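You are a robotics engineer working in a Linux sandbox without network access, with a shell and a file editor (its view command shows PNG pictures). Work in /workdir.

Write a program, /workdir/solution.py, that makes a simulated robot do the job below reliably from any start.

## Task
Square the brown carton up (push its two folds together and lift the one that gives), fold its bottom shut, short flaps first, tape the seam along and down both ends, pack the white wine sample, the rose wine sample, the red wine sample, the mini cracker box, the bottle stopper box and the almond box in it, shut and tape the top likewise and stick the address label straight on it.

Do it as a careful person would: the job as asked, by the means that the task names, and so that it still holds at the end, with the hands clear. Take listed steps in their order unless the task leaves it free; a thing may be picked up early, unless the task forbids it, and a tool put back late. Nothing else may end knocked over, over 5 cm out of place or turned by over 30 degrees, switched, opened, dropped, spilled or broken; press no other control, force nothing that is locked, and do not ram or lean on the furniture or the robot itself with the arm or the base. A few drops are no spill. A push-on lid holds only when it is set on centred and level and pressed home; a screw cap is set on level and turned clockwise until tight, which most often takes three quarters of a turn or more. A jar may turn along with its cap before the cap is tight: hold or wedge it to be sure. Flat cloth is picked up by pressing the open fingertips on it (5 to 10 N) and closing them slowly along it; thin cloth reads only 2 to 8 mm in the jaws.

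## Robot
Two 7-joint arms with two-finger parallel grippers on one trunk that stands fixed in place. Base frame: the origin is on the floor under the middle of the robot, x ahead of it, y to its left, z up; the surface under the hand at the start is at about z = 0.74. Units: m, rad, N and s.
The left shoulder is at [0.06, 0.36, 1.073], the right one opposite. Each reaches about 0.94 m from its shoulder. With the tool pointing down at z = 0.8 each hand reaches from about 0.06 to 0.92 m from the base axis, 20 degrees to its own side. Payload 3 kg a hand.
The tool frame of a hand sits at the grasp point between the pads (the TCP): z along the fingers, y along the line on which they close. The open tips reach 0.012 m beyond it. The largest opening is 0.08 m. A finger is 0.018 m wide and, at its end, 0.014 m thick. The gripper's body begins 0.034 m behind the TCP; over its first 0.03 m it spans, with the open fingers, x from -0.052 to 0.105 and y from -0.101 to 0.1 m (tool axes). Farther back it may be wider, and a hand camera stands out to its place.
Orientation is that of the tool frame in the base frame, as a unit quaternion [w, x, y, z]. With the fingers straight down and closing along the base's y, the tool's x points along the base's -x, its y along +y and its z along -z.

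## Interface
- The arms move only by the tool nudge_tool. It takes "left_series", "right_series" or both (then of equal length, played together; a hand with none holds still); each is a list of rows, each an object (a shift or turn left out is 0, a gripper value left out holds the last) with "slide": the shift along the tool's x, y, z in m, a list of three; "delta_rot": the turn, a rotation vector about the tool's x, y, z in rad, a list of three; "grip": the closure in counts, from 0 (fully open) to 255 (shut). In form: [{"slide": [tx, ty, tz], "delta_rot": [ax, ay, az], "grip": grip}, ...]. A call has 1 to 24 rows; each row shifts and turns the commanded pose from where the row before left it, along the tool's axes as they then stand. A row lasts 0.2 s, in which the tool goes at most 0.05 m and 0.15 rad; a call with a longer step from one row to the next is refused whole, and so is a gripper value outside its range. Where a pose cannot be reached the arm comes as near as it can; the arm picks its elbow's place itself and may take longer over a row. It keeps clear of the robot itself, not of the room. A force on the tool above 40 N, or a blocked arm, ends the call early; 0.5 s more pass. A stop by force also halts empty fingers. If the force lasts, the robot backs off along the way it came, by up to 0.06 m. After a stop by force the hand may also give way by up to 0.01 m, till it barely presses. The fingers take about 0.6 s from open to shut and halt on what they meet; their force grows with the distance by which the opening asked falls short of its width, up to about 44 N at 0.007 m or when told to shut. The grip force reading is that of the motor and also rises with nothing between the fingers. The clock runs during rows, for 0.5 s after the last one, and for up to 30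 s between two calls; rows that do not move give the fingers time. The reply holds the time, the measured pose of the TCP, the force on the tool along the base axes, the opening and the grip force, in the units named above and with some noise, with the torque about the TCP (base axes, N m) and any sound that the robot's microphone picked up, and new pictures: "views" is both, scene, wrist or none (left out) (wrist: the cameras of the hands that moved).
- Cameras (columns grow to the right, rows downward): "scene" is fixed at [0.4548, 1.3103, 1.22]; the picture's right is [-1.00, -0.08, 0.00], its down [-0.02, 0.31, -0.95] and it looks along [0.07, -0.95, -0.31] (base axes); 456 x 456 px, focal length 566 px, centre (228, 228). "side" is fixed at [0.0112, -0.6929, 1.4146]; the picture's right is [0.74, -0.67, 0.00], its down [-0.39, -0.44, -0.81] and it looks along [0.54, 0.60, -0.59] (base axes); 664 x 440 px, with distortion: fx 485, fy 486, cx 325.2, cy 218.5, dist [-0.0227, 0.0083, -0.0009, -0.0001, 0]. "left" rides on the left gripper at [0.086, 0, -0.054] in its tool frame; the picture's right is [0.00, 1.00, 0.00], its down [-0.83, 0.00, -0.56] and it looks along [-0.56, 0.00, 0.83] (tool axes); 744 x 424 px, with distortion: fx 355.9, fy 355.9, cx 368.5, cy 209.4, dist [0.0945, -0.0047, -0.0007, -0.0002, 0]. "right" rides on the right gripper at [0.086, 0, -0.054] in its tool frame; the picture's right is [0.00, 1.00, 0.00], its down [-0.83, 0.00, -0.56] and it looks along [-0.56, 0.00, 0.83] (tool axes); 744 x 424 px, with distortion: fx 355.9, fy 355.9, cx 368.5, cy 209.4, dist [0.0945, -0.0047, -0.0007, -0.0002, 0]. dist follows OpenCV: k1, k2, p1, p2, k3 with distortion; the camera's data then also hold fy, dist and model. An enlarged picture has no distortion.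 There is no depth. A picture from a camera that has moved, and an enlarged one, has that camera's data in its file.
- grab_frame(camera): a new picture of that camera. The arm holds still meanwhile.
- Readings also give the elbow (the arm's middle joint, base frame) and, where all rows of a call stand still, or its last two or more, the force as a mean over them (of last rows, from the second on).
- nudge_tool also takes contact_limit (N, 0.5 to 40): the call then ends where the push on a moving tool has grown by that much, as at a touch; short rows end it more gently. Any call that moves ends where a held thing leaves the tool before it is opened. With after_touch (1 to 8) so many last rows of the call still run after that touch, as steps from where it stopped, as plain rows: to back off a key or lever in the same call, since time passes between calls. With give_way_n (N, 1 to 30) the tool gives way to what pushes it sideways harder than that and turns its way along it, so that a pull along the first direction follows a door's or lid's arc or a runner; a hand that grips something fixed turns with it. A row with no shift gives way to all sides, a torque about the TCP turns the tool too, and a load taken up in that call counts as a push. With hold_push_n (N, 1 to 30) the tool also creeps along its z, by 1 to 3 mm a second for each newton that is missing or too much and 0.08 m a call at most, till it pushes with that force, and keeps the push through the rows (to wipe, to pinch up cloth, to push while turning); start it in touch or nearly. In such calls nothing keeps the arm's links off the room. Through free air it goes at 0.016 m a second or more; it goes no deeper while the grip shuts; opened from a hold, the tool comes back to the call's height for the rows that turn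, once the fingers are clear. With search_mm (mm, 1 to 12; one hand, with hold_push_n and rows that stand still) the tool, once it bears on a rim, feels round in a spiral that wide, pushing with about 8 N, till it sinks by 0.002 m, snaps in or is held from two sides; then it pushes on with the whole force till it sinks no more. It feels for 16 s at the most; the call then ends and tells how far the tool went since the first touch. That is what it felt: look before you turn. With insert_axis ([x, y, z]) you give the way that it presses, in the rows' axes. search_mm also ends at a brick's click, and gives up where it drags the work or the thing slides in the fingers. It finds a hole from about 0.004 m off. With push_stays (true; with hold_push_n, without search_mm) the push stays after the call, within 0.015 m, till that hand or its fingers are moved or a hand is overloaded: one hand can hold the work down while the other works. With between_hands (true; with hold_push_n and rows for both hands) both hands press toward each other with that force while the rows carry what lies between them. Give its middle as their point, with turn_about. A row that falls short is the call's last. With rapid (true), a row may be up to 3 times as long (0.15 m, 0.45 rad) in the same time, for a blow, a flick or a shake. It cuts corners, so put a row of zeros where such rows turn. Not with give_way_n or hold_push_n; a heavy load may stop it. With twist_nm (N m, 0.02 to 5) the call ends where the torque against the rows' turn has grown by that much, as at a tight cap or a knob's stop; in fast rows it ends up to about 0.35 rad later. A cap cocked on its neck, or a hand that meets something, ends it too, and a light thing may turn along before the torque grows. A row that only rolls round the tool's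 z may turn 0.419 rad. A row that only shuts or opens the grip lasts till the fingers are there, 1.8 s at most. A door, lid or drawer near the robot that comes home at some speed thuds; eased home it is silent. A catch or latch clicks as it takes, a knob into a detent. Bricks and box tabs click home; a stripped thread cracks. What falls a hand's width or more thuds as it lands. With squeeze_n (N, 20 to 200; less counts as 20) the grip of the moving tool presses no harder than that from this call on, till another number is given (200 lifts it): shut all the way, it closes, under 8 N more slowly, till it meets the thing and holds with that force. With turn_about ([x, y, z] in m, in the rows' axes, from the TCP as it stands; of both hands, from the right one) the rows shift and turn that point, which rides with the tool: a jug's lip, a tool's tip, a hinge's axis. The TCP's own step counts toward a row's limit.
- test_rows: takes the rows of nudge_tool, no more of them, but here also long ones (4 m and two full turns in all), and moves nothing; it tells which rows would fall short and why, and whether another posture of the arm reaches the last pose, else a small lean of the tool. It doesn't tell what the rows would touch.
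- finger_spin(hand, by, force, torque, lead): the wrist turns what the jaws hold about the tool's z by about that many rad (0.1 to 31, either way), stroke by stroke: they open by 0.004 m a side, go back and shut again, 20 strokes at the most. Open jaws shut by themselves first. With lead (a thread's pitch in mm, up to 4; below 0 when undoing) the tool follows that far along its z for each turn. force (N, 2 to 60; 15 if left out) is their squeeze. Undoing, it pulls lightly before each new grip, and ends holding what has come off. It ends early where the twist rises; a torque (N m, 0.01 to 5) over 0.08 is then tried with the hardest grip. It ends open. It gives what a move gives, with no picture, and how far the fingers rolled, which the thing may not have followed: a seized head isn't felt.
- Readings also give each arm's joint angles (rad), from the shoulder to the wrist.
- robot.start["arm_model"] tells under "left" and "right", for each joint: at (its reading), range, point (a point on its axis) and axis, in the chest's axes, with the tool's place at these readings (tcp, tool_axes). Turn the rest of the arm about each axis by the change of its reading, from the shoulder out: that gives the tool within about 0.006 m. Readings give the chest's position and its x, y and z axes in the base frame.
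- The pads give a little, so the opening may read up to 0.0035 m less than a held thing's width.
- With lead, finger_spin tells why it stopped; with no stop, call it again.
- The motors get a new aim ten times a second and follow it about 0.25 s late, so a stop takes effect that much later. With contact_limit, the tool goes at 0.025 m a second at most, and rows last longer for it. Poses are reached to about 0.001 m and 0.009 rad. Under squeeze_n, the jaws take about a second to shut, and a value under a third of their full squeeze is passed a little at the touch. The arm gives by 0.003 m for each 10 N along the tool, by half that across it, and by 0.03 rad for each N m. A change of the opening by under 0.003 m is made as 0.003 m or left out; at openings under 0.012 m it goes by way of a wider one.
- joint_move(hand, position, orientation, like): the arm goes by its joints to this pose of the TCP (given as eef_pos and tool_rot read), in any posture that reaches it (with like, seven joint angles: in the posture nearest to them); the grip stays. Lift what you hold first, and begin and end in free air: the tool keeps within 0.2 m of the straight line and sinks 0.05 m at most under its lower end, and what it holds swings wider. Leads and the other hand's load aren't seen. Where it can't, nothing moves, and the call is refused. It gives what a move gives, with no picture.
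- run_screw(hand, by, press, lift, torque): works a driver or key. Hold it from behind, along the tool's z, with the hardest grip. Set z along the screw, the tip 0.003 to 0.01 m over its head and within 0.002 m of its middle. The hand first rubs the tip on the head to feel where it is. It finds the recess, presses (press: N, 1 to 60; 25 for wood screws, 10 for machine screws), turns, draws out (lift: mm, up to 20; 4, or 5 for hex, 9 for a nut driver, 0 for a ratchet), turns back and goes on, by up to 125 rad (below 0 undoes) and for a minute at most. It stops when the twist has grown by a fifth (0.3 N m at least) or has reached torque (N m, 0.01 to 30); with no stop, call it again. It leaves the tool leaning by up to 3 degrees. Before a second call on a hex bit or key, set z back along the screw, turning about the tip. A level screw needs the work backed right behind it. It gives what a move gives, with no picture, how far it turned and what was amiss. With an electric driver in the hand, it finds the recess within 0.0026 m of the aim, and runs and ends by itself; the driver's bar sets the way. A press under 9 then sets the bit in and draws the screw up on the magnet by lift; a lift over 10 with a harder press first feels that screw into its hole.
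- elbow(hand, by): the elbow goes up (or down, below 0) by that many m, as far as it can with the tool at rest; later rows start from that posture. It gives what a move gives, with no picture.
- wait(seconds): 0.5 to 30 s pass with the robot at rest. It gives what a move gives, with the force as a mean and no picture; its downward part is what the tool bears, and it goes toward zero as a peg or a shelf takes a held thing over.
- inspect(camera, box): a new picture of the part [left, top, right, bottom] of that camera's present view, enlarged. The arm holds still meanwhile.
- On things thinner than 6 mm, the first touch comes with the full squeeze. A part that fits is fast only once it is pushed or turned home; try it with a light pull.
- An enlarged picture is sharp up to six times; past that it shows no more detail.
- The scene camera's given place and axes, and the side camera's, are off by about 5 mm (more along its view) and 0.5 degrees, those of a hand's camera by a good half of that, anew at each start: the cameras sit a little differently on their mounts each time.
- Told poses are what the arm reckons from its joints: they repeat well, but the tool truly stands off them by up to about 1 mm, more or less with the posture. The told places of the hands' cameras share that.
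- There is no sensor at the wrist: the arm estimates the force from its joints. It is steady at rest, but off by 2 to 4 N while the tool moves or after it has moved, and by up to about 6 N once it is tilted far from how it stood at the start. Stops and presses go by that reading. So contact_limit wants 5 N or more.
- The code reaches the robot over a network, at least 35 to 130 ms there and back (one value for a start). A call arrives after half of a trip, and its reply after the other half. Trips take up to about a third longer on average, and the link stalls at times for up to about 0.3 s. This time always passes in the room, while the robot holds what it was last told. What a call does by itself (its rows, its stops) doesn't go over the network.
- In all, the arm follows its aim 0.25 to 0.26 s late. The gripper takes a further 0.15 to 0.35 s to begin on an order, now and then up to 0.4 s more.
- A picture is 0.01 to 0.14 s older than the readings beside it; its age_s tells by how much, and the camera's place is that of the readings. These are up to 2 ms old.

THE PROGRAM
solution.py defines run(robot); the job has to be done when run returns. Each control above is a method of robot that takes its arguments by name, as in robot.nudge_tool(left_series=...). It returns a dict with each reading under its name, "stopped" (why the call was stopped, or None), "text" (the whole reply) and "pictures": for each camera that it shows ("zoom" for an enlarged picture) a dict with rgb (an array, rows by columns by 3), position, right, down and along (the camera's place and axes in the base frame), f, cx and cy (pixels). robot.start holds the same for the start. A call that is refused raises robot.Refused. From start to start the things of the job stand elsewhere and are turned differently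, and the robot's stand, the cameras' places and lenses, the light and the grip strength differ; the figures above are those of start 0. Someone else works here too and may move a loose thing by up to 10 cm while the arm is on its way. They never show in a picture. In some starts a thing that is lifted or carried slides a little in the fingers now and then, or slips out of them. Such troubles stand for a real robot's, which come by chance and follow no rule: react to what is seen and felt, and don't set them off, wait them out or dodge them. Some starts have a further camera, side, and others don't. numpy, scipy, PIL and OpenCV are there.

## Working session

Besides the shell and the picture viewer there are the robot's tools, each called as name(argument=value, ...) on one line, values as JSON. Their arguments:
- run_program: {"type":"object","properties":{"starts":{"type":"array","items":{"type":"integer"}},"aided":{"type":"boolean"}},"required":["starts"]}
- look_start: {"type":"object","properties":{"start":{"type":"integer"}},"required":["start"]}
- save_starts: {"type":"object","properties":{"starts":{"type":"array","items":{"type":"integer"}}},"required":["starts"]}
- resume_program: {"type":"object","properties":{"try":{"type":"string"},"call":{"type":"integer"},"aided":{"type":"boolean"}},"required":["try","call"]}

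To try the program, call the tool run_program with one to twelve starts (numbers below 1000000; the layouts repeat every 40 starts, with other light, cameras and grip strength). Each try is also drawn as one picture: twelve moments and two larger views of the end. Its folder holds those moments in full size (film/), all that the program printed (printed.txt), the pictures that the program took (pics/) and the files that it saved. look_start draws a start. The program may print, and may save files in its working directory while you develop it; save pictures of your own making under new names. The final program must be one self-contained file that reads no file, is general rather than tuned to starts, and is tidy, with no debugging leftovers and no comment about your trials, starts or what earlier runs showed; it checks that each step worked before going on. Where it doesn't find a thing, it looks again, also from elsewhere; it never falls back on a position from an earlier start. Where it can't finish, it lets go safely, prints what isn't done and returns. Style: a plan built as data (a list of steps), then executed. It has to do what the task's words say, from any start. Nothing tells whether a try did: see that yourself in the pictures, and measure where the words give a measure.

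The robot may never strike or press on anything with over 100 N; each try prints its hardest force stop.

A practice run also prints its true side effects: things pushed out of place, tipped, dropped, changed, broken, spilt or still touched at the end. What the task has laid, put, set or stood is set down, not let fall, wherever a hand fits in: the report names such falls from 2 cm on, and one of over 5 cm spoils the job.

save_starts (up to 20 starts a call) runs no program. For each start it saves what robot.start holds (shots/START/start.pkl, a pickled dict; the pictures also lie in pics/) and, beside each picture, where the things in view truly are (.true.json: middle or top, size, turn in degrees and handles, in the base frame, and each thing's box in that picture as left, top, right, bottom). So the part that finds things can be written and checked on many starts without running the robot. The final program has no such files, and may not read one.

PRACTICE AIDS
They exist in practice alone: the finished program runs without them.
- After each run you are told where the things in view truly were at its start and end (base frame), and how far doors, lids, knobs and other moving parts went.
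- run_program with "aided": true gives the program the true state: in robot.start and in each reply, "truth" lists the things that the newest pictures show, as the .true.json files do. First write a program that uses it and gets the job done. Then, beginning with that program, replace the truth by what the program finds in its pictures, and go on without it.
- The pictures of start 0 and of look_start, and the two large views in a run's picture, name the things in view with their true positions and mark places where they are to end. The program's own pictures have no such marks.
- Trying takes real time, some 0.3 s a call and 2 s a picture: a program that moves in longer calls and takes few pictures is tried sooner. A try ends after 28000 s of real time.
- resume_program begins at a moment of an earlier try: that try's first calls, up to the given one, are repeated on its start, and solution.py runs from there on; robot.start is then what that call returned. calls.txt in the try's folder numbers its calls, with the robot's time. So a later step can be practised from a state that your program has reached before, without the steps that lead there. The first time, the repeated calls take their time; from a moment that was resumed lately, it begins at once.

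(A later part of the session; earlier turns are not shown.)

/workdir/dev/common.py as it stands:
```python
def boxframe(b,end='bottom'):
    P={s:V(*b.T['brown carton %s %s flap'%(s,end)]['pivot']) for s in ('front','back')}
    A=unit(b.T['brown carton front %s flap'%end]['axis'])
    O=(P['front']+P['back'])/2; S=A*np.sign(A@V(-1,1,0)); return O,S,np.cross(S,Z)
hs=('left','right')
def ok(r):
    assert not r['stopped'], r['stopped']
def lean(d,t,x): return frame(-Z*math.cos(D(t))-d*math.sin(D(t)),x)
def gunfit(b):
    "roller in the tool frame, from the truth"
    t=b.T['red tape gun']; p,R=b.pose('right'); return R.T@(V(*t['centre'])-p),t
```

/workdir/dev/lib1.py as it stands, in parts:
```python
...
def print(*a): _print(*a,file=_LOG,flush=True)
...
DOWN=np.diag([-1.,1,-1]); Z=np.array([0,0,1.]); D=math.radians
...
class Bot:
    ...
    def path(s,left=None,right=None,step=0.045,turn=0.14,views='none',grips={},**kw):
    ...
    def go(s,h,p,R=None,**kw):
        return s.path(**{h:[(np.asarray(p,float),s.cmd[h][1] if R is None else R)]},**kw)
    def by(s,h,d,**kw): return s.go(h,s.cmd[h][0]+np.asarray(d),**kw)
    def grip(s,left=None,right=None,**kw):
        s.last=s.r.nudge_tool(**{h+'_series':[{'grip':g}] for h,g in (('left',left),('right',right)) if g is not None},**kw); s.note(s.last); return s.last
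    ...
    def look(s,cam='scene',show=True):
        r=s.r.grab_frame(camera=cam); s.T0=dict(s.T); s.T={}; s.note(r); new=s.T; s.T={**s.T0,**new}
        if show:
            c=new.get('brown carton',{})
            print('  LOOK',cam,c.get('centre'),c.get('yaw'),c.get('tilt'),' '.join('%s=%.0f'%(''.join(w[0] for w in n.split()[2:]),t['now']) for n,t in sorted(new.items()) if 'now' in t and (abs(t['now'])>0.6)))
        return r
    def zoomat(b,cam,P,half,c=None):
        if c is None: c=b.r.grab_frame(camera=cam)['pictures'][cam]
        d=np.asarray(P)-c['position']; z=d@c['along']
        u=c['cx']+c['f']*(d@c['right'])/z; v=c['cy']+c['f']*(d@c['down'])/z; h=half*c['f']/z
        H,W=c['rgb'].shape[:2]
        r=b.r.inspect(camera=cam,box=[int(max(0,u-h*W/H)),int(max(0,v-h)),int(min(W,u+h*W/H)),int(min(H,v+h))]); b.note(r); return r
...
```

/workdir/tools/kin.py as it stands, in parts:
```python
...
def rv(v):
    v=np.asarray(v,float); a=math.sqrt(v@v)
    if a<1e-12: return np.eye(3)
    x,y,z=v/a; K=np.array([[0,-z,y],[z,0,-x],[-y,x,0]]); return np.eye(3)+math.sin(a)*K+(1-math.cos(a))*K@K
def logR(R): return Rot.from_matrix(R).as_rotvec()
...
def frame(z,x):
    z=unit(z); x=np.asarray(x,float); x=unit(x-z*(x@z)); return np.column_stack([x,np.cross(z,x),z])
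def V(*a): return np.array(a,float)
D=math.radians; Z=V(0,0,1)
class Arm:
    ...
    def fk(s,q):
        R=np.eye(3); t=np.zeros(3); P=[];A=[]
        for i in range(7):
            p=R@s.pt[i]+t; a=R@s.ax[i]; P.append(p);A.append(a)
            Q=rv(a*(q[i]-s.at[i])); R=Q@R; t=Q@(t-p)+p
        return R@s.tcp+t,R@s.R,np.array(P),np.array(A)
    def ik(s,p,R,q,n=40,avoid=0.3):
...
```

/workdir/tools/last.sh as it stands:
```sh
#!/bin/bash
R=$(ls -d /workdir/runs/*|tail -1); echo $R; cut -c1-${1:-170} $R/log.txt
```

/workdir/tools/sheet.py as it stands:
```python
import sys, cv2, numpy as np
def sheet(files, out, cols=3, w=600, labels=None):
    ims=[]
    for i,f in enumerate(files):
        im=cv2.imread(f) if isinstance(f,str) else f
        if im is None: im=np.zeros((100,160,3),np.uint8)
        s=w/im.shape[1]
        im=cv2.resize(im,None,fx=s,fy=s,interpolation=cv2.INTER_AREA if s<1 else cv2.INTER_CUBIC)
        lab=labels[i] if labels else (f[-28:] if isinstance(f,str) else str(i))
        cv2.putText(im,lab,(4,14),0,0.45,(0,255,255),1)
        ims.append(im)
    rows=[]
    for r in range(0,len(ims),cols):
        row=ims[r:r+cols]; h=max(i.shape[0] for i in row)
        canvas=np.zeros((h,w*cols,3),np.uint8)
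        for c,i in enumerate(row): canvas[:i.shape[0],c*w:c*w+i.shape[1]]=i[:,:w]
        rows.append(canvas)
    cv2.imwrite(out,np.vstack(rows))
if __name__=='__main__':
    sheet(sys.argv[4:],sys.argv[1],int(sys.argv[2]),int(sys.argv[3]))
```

```bash
cd /workdir && tools/last.sh 330 | grep -v "^  LOOK.*bbf=90.*fbf=90"; R=$(ls -d runs/*|tail -1);  tail -1 $R/calls.txt; python3 tools/sheet.py view/a.png 4 400 $(ls $R/pics/*zoom.png)
```

```text
/workdir/runs/030_start7
  LOOK side [0.595, 0.019, 0.876] 137.0 90 bbf=89 bw=91 fbf=87 lbf=90 rbf=90 rw=89
[ 0.535  -0.0435  0.927 ] [-0.7267  0.6869 -0.    ]
 211.9 l [ 0.5269 -0.0102  0.9405] err [0.4 0.  5.4] 0.004 F [-6.5, 5.3, 18.0] w 0.0355  
 215.8 r [ 0.6881 -0.2064  1.0835] err [ 0.2  0.9 -0.7] 0.006 F [0.4, -2.7, -0.5] w 0.0224  
 217.8 r [ 0.6795 -0.1984  1.0957] err [-1.1  2.  -0.5] 0.022 F [0.1, -0.6, -1.8] w 0.0218  
    [-0.037   0.0173  0.0152] [-0.26, 0.12, -0.6] L [-6.5  4.6 18.8] []
 220.8 r [ 0.6499 -0.1709  1.1086] err [-1.   1.4  0.9] 0.032 F [0.6, -1.4, 3.8] w 0.0218 [-0.262, 0.014, 0.428, 2.323, 2.304, 0.962, 0.766] 
 224.0 r [ 0.6135 -0.1363  1.1179] err [-0.9  1.5  2.9] 0.029 F [1.3, -1.5, 8.2] w 0.0218  
    [-0.0375  0.0165  0.0147] [-0.14, 0.37, -0.53] L [-5.2  3.6 17.3] []
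 225.8 l [ 0.5264 -0.01    0.9724] err [-0.1  0.2 -2.7] 0.003 F [-0.7, -1.3, -1.5] w 0.0358  
 227.3 l [0.5222 0.1302 0.9722] err [-0.3 -1.  -2.9] 0.004 F [-1.3, -1.3, 1.0] w 0.0358  
 230.4 l [0.5615 0.0868 0.9914] err [-0.1  0.3 -2.8] 0.004 F [-1.0, -1.7, -1.3] w 0.0358  
 231.4 l [0.5635 0.015  0.951 ] err [-0.  -0.8 -3.2] 0.007 F [0.3, 0.4, -0.9] w 0.0358  
 233.4 l [0.5639 0.0163 0.9436] err [0.4 0.5 3.4] 0.005 F [-4.8, -0.7, 14.7] w 0.0358  
 237.2 r [ 0.5243 -0.0542  1.1221] err [-2.   0.3  4.1] 0.026 F [-0.1, -1.4, 3.8] w 0.0218  
    [-0.0372  0.0167  0.0152] [-0.28, 0.2, -0.52] L [-5.4  1.  15.4] []
 240.7 r [ 0.4768 -0.01    1.1194] err [ 105.6 -102.1   33.3] 0.431 F [0.1, -0.8, 7.6] w 0.0218 [-0.365, -0.525, 1.031, 2.601, 2.862, 0.867, 0.286] 
   TEXT 2 (row 2: joint 5 at its end (1 is at the shoulder); short by 0.003 m and 0.0 rad) | right joints allow a turn about the tool's z of: [1.92, -4.189] | chest position: [-0.0005, -0.0002, 1.0731] | chest axes: [[1.0, 0.0, 0.0004], [0.0, 1.0, 0.0], [-0.0004, 0.0, 1.0]]
    [-0.0366  0.0169  0.0148] [-0.12, -0.23, -0.53] L [-4.8  1.  14.6] []
 243.3 r [ 0.4669 -0.0013  1.1186] err [ 113.5 -110.2   40.9] 0.483 F [0.8, 0.1, 2.7] w 0.0218 [-0.424, -0.637, 1.124, 2.602, 2.862, 0.853, 0.374] 
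   TEXT its end (1 is at the shoulder); short by 0.006 m and 0.017 rad) | right joints allow a turn about the tool's z of: [2.094, -4.189] | chest position: [-0.0005, -0.0001, 1.0731] | chest axes: [[1.0, 0.0, 0.0004], [0.0, 1.0, -0.0001], [-0.0004, 0.0001, 1.0]] | heard: rip
 244.1 r [0.4606 0.0043 1.117 ] err [ 149.3 -144.4  106.7] 0.850 F [-0.5, 1.2, 6.2] w 0.0218 [-0.45, -0.703, 1.169, 2.609, 2.857, 0.866, 0.4] 
   TEXT w 1: joint 5 at its end (1 is at the shoulder); short by 0.035 m and 0.105 rad) | right joints allow a turn about the tool's z of: [1.92, -4.363] | chest position: [-0.0005, 0.0, 1.0731] | chest axes: [[1.0, 0.0, 0.0004], [0.0, 1.0, -0.0002], [-0.0004, 0.0002, 1.0]]
 254.8 r [0.4073 0.0418 1.0655] err [  95.  -106.   105.7] 0.510 F [1.5, -0.7, 8.5] w 0.0262 [-0.49, -1.243, 1.459, 2.648, 2.873, 0.871, 0.607] 
   TEXT joint 5 at its end (1 is at the shoulder); short by 0.005 m and 0.017 rad) | right joints allow a turn about the tool's z of: [1.571, -0.175] | chest position: [-0.0005, -0.0001, 1.0731] | chest axes: [[1.0, 0.0, 0.0004], [0.0, 1.0, -0.0001], [-0.0004, 0.0001, 1.0]]
    [-0.0296  0.0239  0.017 ] [-0.81, -0.82, -0.44] L [-3.7  0.8 12.9] []
 255.9 r [0.4063 0.0422 1.0648] err [ 62.  -75.3  49.1] 0.197 F [1.7, 0.2, 8.6] w 0.0262 [-0.489, -1.246, 1.463, 2.649, 2.876, 0.869, 0.604] 
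   TEXT joint 5 at its end (1 is at the shoulder); short by 0.005 m and 0.017 rad) | right joints allow a turn about the tool's z of: [1.571, -0.175] | chest position: [-0.0005, -0.0001, 1.0731] | chest axes: [[1.0, 0.0, 0.0004], [0.0, 1.0, -0.0001], [-0.0004, 0.0001, 1.0]]
    [-0.0294  0.0244  0.0166] [-0.84, -0.92, -0.42] L [-4.   0.9 13.1] []
 257.0 r [0.4058 0.0434 1.0639] err [ 46.7 -60.1  33.6] 0.195 F [1.1, 0.7, 8.9] w 0.0262 [-0.492, -1.281, 1.473, 2.648, 2.88, 0.874, 0.639] 
   TEXT 1: joint 5 at its end (1 is at the shoulder); short by 0.005 m and 0.017 rad) | right joints allow a turn about the tool's z of: [1.571, 0.0] | chest position: [-0.0006, -0.0001, 1.0731] | chest axes: [[1.0, 0.0, 0.0005], [0.0, 1.0, -0.0001], [-0.0005, 0.0001, 1.0]]
    [-0.0298  0.0248  0.0168] [-0.77, -0.99, -0.36] L [-3.5  0.7 12.8] []
 258.2 r [0.4059 0.0437 1.0641] err [ 32.7 -46.5  23.5] 0.265 F [2.4, 1.0, 7.7] w 0.0266 [-0.485, -1.222, 1.459, 2.641, 2.869, 0.85, 0.59] 
   TEXT joint 5 at its end (1 is at the shoulder); short by 0.005 m and 0.017 rad) | right joints allow a turn about the tool's z of: [1.571, -0.175] | chest position: [-0.0005, -0.0001, 1.0731] | chest axes: [[1.0, 0.0, 0.0004], [0.0, 1.0, -0.0001], [-0.0004, 0.0001, 1.0]]
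    [-0.0298  0.0248  0.0167] [-0.79, -1.03, -0.35] L [-3.9  1.  13.2] []
 259.3 r [0.4059 0.0437 1.0642] err [ 17.8 -32.4  15.7] 0.362 F [2.4, 0.8, 7.6] w 0.0266 [-0.485, -1.22, 1.459, 2.641, 2.869, 0.85, 0.59] 
   TEXT joint 5 at its end (1 is at the shoulder); short by 0.005 m and 0.052 rad) | right joints allow a turn about the tool's z of: [1.571, -0.175] | chest position: [-0.0005, -0.0001, 1.0731] | chest axes: [[1.0, 0.0, 0.0004], [0.0, 1.0, -0.0001], [-0.0004, 0.0001, 1.0]]
    [-0.0299  0.0247  0.0167] [-0.78, -1.03, -0.34] L [-3.9  0.7 13.2] []
 260.3 r [0.4052 0.0439 1.0639] err [ 42.9 -56.6  15.4] 0.355 F [1.9, 0.3, 8.2] w 0.0269 [-0.482, -1.216, 1.459, 2.641, 2.869, 0.845, 0.595] 
   TEXT joint 5 at its end (1 is at the shoulder); short by 0.005 m and 0.017 rad) | right joints allow a turn about the tool's z of: [1.571, -0.175] | chest position: [-0.0005, -0.0001, 1.0731] | chest axes: [[1.0, 0.0, 0.0005], [0.0, 1.0, -0.0001], [-0.0005, 0.0001, 1.0]]
    [-0.0294  0.0251  0.0163] [-0.91, -1.02, -0.31] L [-4.3  1.2 13.7] []
204 260.6 s grab_frame
```

View /workdir/view/a.png

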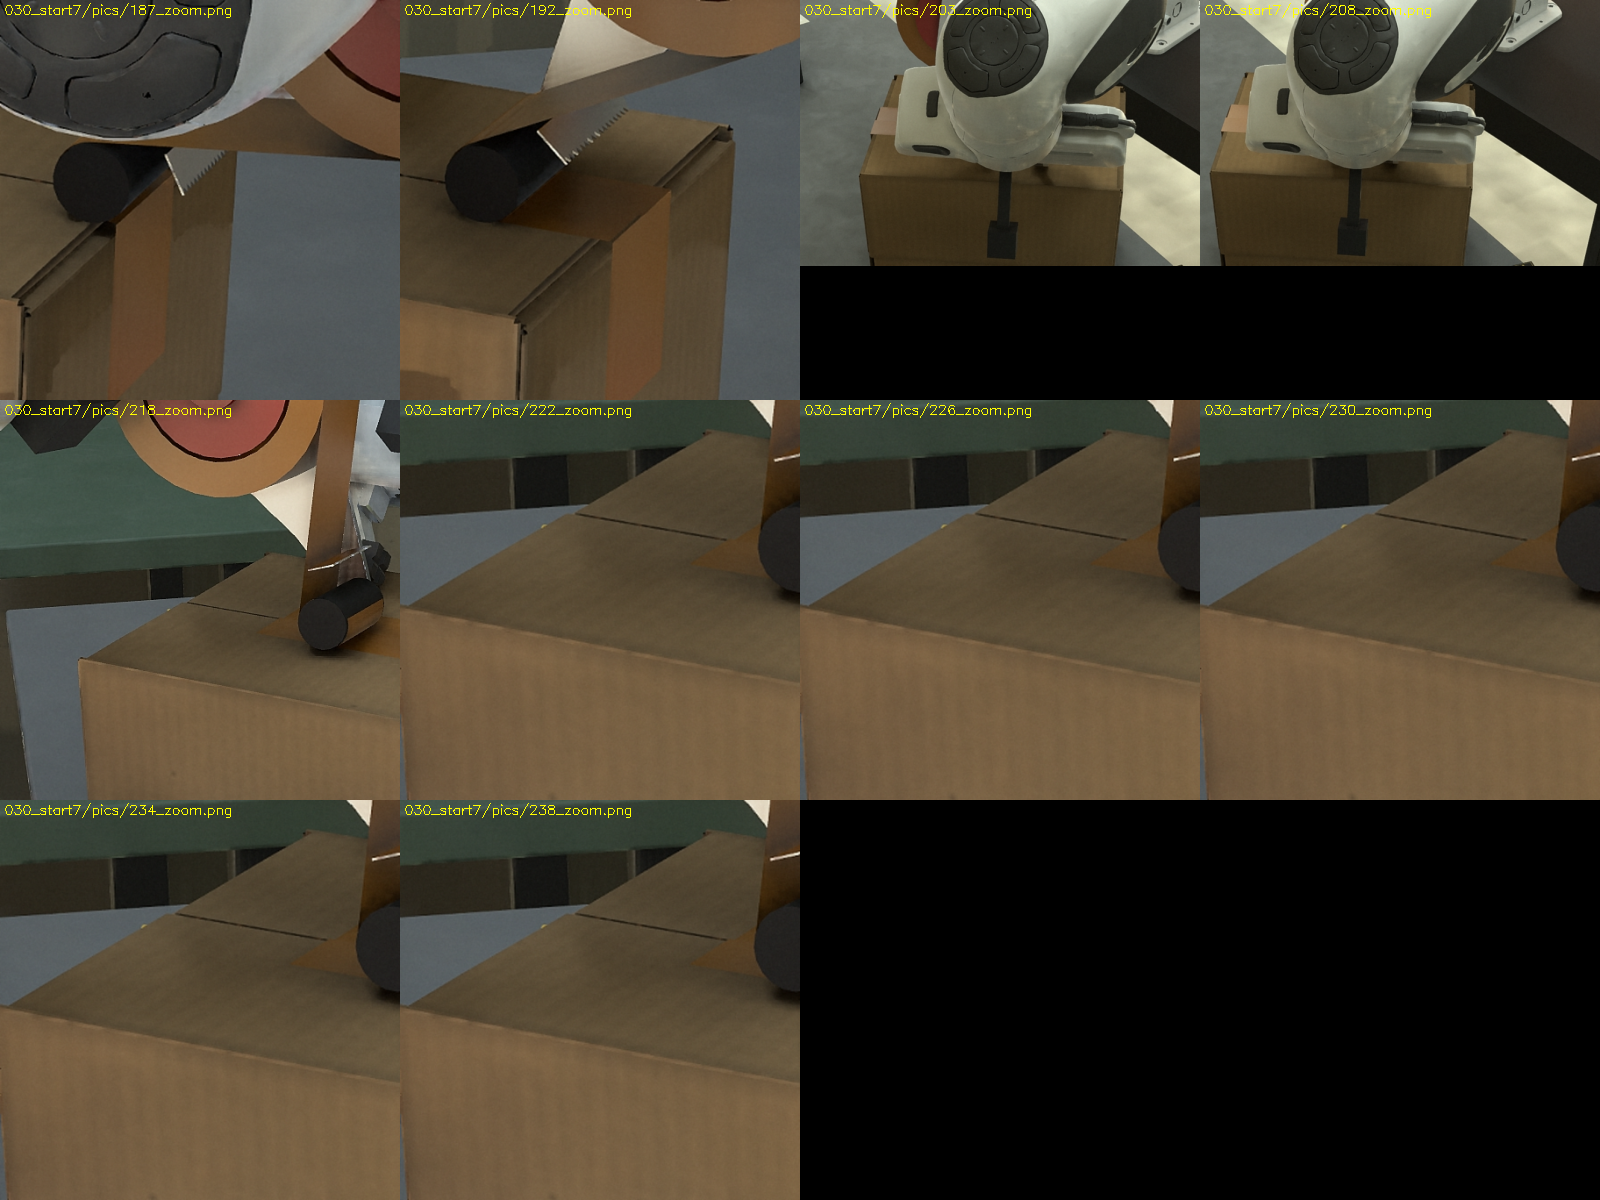

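```bash
cd /workdir
cat > tools/k1.py <<'EOF'
import sys; sys.path.insert(0,'/workdir/tools')
from kin import *
a=ARM['right']; print(a.lim.T)
ROL=V(-0.177,-0.0325,0.014)
def way(O,w):
    W=V(math.cos(D(w)),math.sin(D(w)),0); S=np.cross(Z,W)
    def gun(s,z,lam):
        R=frame(W,Z*math.cos(D(lam))+S*math.sin(D(lam))); return O+s*S+z*Z-R@ROL,R
    return [gun(-0.135,-0.05,-10),gun(-0.13,0.012,-10),gun(0,0.012,5),gun(0.125,0.012,35),gun(0.135,0,55),gun(0.135,-0.05,55),gun(0.135,-0.05,25)]
def best(wy,av):
    out=[]
    for q0 in ([0,0.3,0,2.0,1.5,1.2,0.5],[-0.8,0.8,1.0,2.0,1.0,1.2,0],[-0.8,1.2,1.4,2.0,0.3,1.2,-0.5]):
        q,e=a.ik(*wy[0],q0,80,av)
        if e>0.002: continue
        Q=[q]; E=0
        for p1,R1 in wy[1:]:
            p,R,_,_=a.fk(q); w=logR(R.T@R1); k=int(max(np.linalg.norm(p1-p)/0.04,np.linalg.norm(w)/0.15))+1
            for j in range(1,k+1): q,e=a.ik(p+(p1-p)*j/k,R@rv(w*j/k),q,5,av); E=max(E,e)
            Q.append(q)
        Q=np.array(Q); m=np.minimum(Q-a.lim[:,0],a.lim[:,1]-Q).min(0); out.append((m.min()-E*50,int(m.argmin())+1,Q))
    return max(out,key=lambda t:t[0]) if out else (-9,0,None)
for zt in (0.929,0.845):
  for w in (45,60,75,90,105):
    print(zt,w,' | '.join('%.2f,%.2f: %5.2f j%d'%(x,y,*best(way(V(x,y,zt),w),0.0)[:2]) for x,y in ((0.5,0.15),(0.5,0),(0.58,0.15),(0.58,0),(0.58,-0.12),(0.66,0))))
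print(best(way(V(0.58,0,0.929),90),0)[2])
EOF
python3 tools/k1.py
```

```text
[[-2.862 -1.728 -2.862  0.105 -2.862 -0.576 -3.648]
 [ 2.862  1.728  2.862  3.037  2.862  3.124  2.077]]
0.929 45 0.50,0.15: -11.84 j2 | 0.50,0.00: -13.56 j2 | 0.58,0.15: -10.34 j2 | 0.58,0.00: -10.44 j5 | 0.58,-0.12: -7.63 j5 | 0.66,0.00: -7.46 j5
0.929 60 0.50,0.15: -8.89 j5 | 0.50,0.00: -7.47 j5 | 0.58,0.15: -6.45 j5 | 0.58,0.00: -4.11 j5 | 0.58,-0.12:  0.01 j5 | 0.66,0.00: -0.85 j5
0.929 75 0.50,0.15: -3.01 j5 | 0.50,0.00:  0.02 j5 | 0.58,0.15:  0.02 j5 | 0.58,0.00:  0.27 j5 | 0.58,-0.12:  0.05 j4 | 0.66,0.00:  0.47 j5
0.929 90 0.50,0.15:  0.32 j5 | 0.50,0.00:  0.04 j4 | 0.58,0.15:  0.52 j4 | 0.58,0.00:  0.22 j4 | 0.58,-0.12:  0.00 j4 | 0.66,0.00: -9.00 j0
0.929 105 0.50,0.15:  0.36 j4 | 0.50,0.00: -0.10 j4 | 0.58,0.15: -9.00 j0 | 0.58,0.00:  0.24 j4 | 0.58,-0.12:  0.26 j4 | 0.66,0.00: -9.00 j0
0.845 45 0.50,0.15: -3.52 j2 | 0.50,0.00: -4.21 j2 | 0.58,0.15: -3.56 j2 | 0.58,0.00: -4.55 j5 | 0.58,-0.12: -4.02 j5 | 0.66,0.00: -3.91 j5
0.845 60 0.50,0.15: -4.43 j5 | 0.50,0.00: -3.90 j5 | 0.58,0.15: -3.48 j5 | 0.58,0.00: -1.74 j5 | 0.58,-0.12:  0.11 j5 | 0.66,0.00:  0.05 j5
0.845 75 0.50,0.15: -0.95 j5 | 0.50,0.00:  0.14 j5 | 0.58,0.15:  0.12 j5 | 0.58,0.00:  0.32 j4 | 0.58,-0.12:  0.09 j4 | 0.66,0.00:  0.47 j4
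0.845 90 0.50,0.15:  0.41 j5 | 0.50,0.00:  0.08 j4 | 0.58,0.15:  0.48 j5 | 0.58,0.00:  0.26 j4 | 0.58,-0.12:  0.06 j4 | 0.66,0.00: -9.00 j0
0.845 105 0.50,0.15:  0.37 j2 | 0.50,0.00:  0.06 j4 | 0.58,0.15: -9.00 j0 | 0.58,0.00:  0.28 j4 | 0.58,-0.12:  0.27 j4 | 0.66,0.00: -9.00 j0
[[-0.39   1.107  1.02   1.333  0.904  0.929  1.293]
 [-0.418  1.013  1.057  1.358  0.922  0.925  1.366]
 [-0.904  0.78   1.448  2.081  1.242  0.729  0.796]
 [-1.338  0.909  1.976  2.672  1.683  0.48  -0.121]
 [-1.358  0.875  1.963  2.815  1.9    0.555 -0.73 ]
 [-1.238  0.786  1.75   2.811  1.892  0.683 -0.849]
 [-1.223  0.852  1.758  2.633  1.66   0.578 -0.052]]
```

```bash
cd /workdir
cat > dev/e19.py <<'EOF'
def run(robot):
    b=Bot(robot); b.quiet=True
    ok(b.go('right',V(0.5,-0.55,1.0),DOWN)); b.look('right',False)
    t=b.T['address label']; print(t)
    L=V(*t['centre']); a=D(t['yaw']+90); lx=V(math.cos(a),math.sin(a),0); ly=np.cross(Z,lx)
    p=L-0.046*lx-0.030*ly
    def RP(g,cam=-1): return frame(ly*math.cos(D(g))-Z*math.sin(D(g)),cam*lx)
    b.grip(right=0); b.quiet=False
    ok(b.go('right',p-0.12*ly+0.12*Z,RP(50))); b.look('right',False)
    ok(b.go('right',p-0.12*ly+0.04*Z,RP(25))); b.look('right',False); b.zoomat('right',L-0.03*lx,0.06)
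    b.grip(right=170)
    R=RP(27); ok(b.go('right',p-0.05*ly+0.002*Z,R,step=0.02)); b.look('right',False); ok(b.go('right',p,R,step=0.01)); b.look('right',False)
    b.grip(right=255); b.look('right',False)
    for i in range(5):
        ok(b.by('right',-0.025*lx+0.002*Z,step=0.005)); b.look('right',False); print(b.T['address label'])
    ok(b.go('right',b.cmd['right'][0]+0.12*Z,RP(0))); b.look('right',False); print(b.T['address label']); b.zoomat('side',b.cmd['right'][0],0.12)
EOF
cat dev/lib1.py dev/common.py dev/e19.py > solution.py; rm -f view/a.png
```

```text
(no output)
```

run_program(starts=[7], aided=true)

```text
start 7: the program ran to its end; ended at 26 s after 30 calls; force stops 0; side effects: parcel label is still touched; picture: runs/031_start7/film.png
truly, at the start (base frame, m): brown carton middle [0.593, 0.024, 0.742], turned -100.0 degrees; white wine sample middle [0.623, 0.329, 0.758], turned -35.0 degrees; brown carton inside top [0.549, 0.032, 0.828], turned -100.0 degrees; rose wine sample middle [0.821, -0.024, 0.758], turned 86.0 degrees; red wine sample middle [0.719, 0.226, 0.758], turned 1.0 degrees; mini cracker box middle [0.539, 0.413, 0.757], turned 88.0 degrees; bottle stopper box middle [0.423, 0.128, 0.756], turned 70.0 degrees; almond box middle [0.734, 0.352, 0.755], turned 167.0 degrees; address label middle [0.539, -0.576, 0.815], turned -90.0 degrees; brown carton back wall middle [0.563, -0.143, 0.752], turned to 178.0 degrees (shut 90.0, open 0.0); brown carton right wall middle [0.557, -0.178, 0.745], turned to 2.0 degrees (shut 90.0, open 0.0); brown carton back bottom flap middle [0.471, -0.126, 0.752], turned to 0.0 degrees (shut 90.0, open 0.0); brown carton right bottom flap middle [0.468, -0.161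, 0.745], turned to -0.0 degrees (shut 90.0, open 0.0); brown carton back top flap middle [0.655, -0.16, 0.752], turned to 0.0 degrees (shut 90.0, open 0.0); brown carton right top flap middle [0.645, -0.193, 0.745], turned to -0.0 degrees (shut 90.0, open 0.0); brown carton left bottom flap middle [0.511, 0.075, 0.749], turned to 0.0 degrees (shut 90.0, open 0.0)
truly, at the end (base frame, m): brown carton middle [0.593, 0.024, 0.742], turned -100.0 degrees; white wine sample middle [0.623, 0.329, 0.758], turned -35.0 degrees; brown carton inside top [0.549, 0.032, 0.828], turned -100.0 degrees; rose wine sample middle [0.821, -0.024, 0.758], turned 86.0 degrees; red wine sample middle [0.719, 0.226, 0.758], turned 1.0 degrees; mini cracker box middle [0.539, 0.413, 0.757], turned 88.0 degrees; bottle stopper box middle [0.423, 0.128, 0.756], turned 70.0 degrees; almond box middle [0.734, 0.352, 0.755], turned 167.0 degrees; address label middle [0.415, -0.582, 0.929], turned -91.0 degrees; label feeder middle [0.565, -0.576, 0.777], turned -90.0 degrees; red tape gun middle [0.57, -0.406, 0.769], turned -3.0 degrees; brown carton left bottom flap middle [0.511, 0.075, 0.749], turned to 0.0 degrees (shut 90.0, open 0.0); brown carton front bottom flap middle [0.501, 0.041, 0.742], turned to 0.0 degrees (shut 90.0, open 0.0); brown carton left wall middle [0.599, 0.059, 0.749], turned to 2.0 degrees (shut 90.0, open 0.0); brown carton left top flap middle [0.688, 0.043, 0.749], turned to 0.0 degrees (shut 90.0, open 0.0)
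truly, parts that move: brown carton back wall turns from 90 (shut) to 0 (open) degrees: 178 at the start, 178 to 178 on the way, 178 at the end; brown carton right wall turns from 90 (shut) to 0 (open) degrees: 2 at the start, 2 to 2 on the way, 2 at the end; brown carton back bottom flap turns from 90 (shut) to 0 (open) degrees: 0 at the start, 0 to 0 on the way, 0 at the end; brown carton right bottom flap turns from 90 (shut) to 0 (open) degrees: -0 at the start, -0 to -0 on the way, -0 at the end; brown carton back top flap turns from 90 (shut) to 0 (open) degrees: 0 at the start, 0 to 0 on the way, 0 at the end; brown carton right top flap turns from 90 (shut) to 0 (open) degrees: -0 at the start, -0 to -0 on the way, -0 at the end; brown carton left bottom flap turns from 90 (shut) to 0 (open) degrees: 0 at the start, 0 to 0 on the way, 0 at the end; brown carton front bottom flap turns from 90 (shut) to 0 (open) degrees: 0 at the start, 0 to 0 on the way, 0 at the end
```

```bash
cd /workdir && tools/last.sh 230; R=$(ls -d runs/*|tail -1);  tail -1 $R/calls.txt; python3 tools/sheet.py view/a.png 4 420 $(ls $R/pics/*right.png $R/pics/*zoom.png | sort | sed -n '3p;6,14p;15,20p'|head -12)
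```

```text
/workdir/runs/031_start7
{'name': 'address label', 'centre': [0.539, -0.576, 0.815], 'size': [0.076, 0.114, 0.0], 'yaw': -90.0, 'tilt': 0, 'foot_top_z': [0.814, 0.816]}
 5.6 r [ 0.4945 -0.7245  0.936 ] err [1.5 1.5 1. ] 0.005 F [-0.7, 0.6, -0.3] w 0.08  
 7.8 r [ 0.4938 -0.7252  0.855 ] err [0.8 0.8 0. ] 0.003 F [1.3, 0.6, 0.2] w 0.08  
 11.1 r [ 0.4935 -0.6559  0.8176] err [0.5 0.1 0.6] 0.002 F [0.0, -0.1, 0.7] w 0.0272  
 13.0 r [ 0.494  -0.6049  0.8151] err [1.  1.1 0.1] 0.004 F [-0.3, -1.5, 0.3] w 0.0272  
 16.1 r [ 0.4691 -0.6052  0.817 ] err [1.1 0.8 0. ] 0.003 F [0.7, 0.6, 1.4] w 0.0003  
{'name': 'address label', 'centre': [0.513, -0.578, 0.83], 'size': [0.076, 0.114, 0.0], 'yaw': -91.0, 'tilt': 33, 'foot_top_z': [0.81, 0.851]}
 18.0 r [ 0.4438 -0.6064  0.82  ] err [ 0.8 -0.4  1. ] 0.003 F [2.4, 1.0, 1.0] w 0.0003  
{'name': 'address label', 'centre': [0.493, -0.579, 0.817], 'size': [0.076, 0.114, 0.0], 'yaw': -92.0, 'tilt': 9, 'foot_top_z': [0.808, 0.825]}
 19.9 r [ 0.419  -0.6063  0.8216] err [ 1.  -0.3  0.6] 0.003 F [2.3, 0.8, 0.9] w 0.0003  
{'name': 'address label', 'centre': [0.468, -0.579, 0.816], 'size': [0.076, 0.114, 0.0], 'yaw': -92.0, 'tilt': 14, 'foot_top_z': [0.802, 0.829]}
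 21.8 r [ 0.3931 -0.6058  0.8241] err [0.1 0.2 1.1] 0.003 F [2.8, -1.2, -0.7] w 0.0003  
{'name': 'address label', 'centre': [0.442, -0.586, 0.804], 'size': [0.076, 0.114, 0.0], 'yaw': -92.0, 'tilt': 34, 'foot_top_z': [0.776, 0.831]}
 23.7 r [ 0.3677 -0.6063  0.826 ] err [-0.3 -0.3  1. ] 0.003 F [0.7, 1.0, 0.1] w 0.0003  
{'name': 'address label', 'centre': [0.416, -0.588, 0.803], 'size': [0.076, 0.114, 0.0], 'yaw': -92.0, 'tilt': 37, 'foot_top_z': [0.773, 0.833]}
 25.2 r [ 0.3677 -0.6066  0.9465] err [-0.3 -0.6  1.5] 0.005 F [0.1, 0.1, 2.2] w 0.0003  
{'name': 'address label', 'centre': [0.415, -0.582, 0.932], 'size': [0.076, 0.114, 0.0], 'yaw': -91.0, 'tilt': 20, 'foot_top_z': [0.912, 0.951]}
30 25.5 s inspect
```

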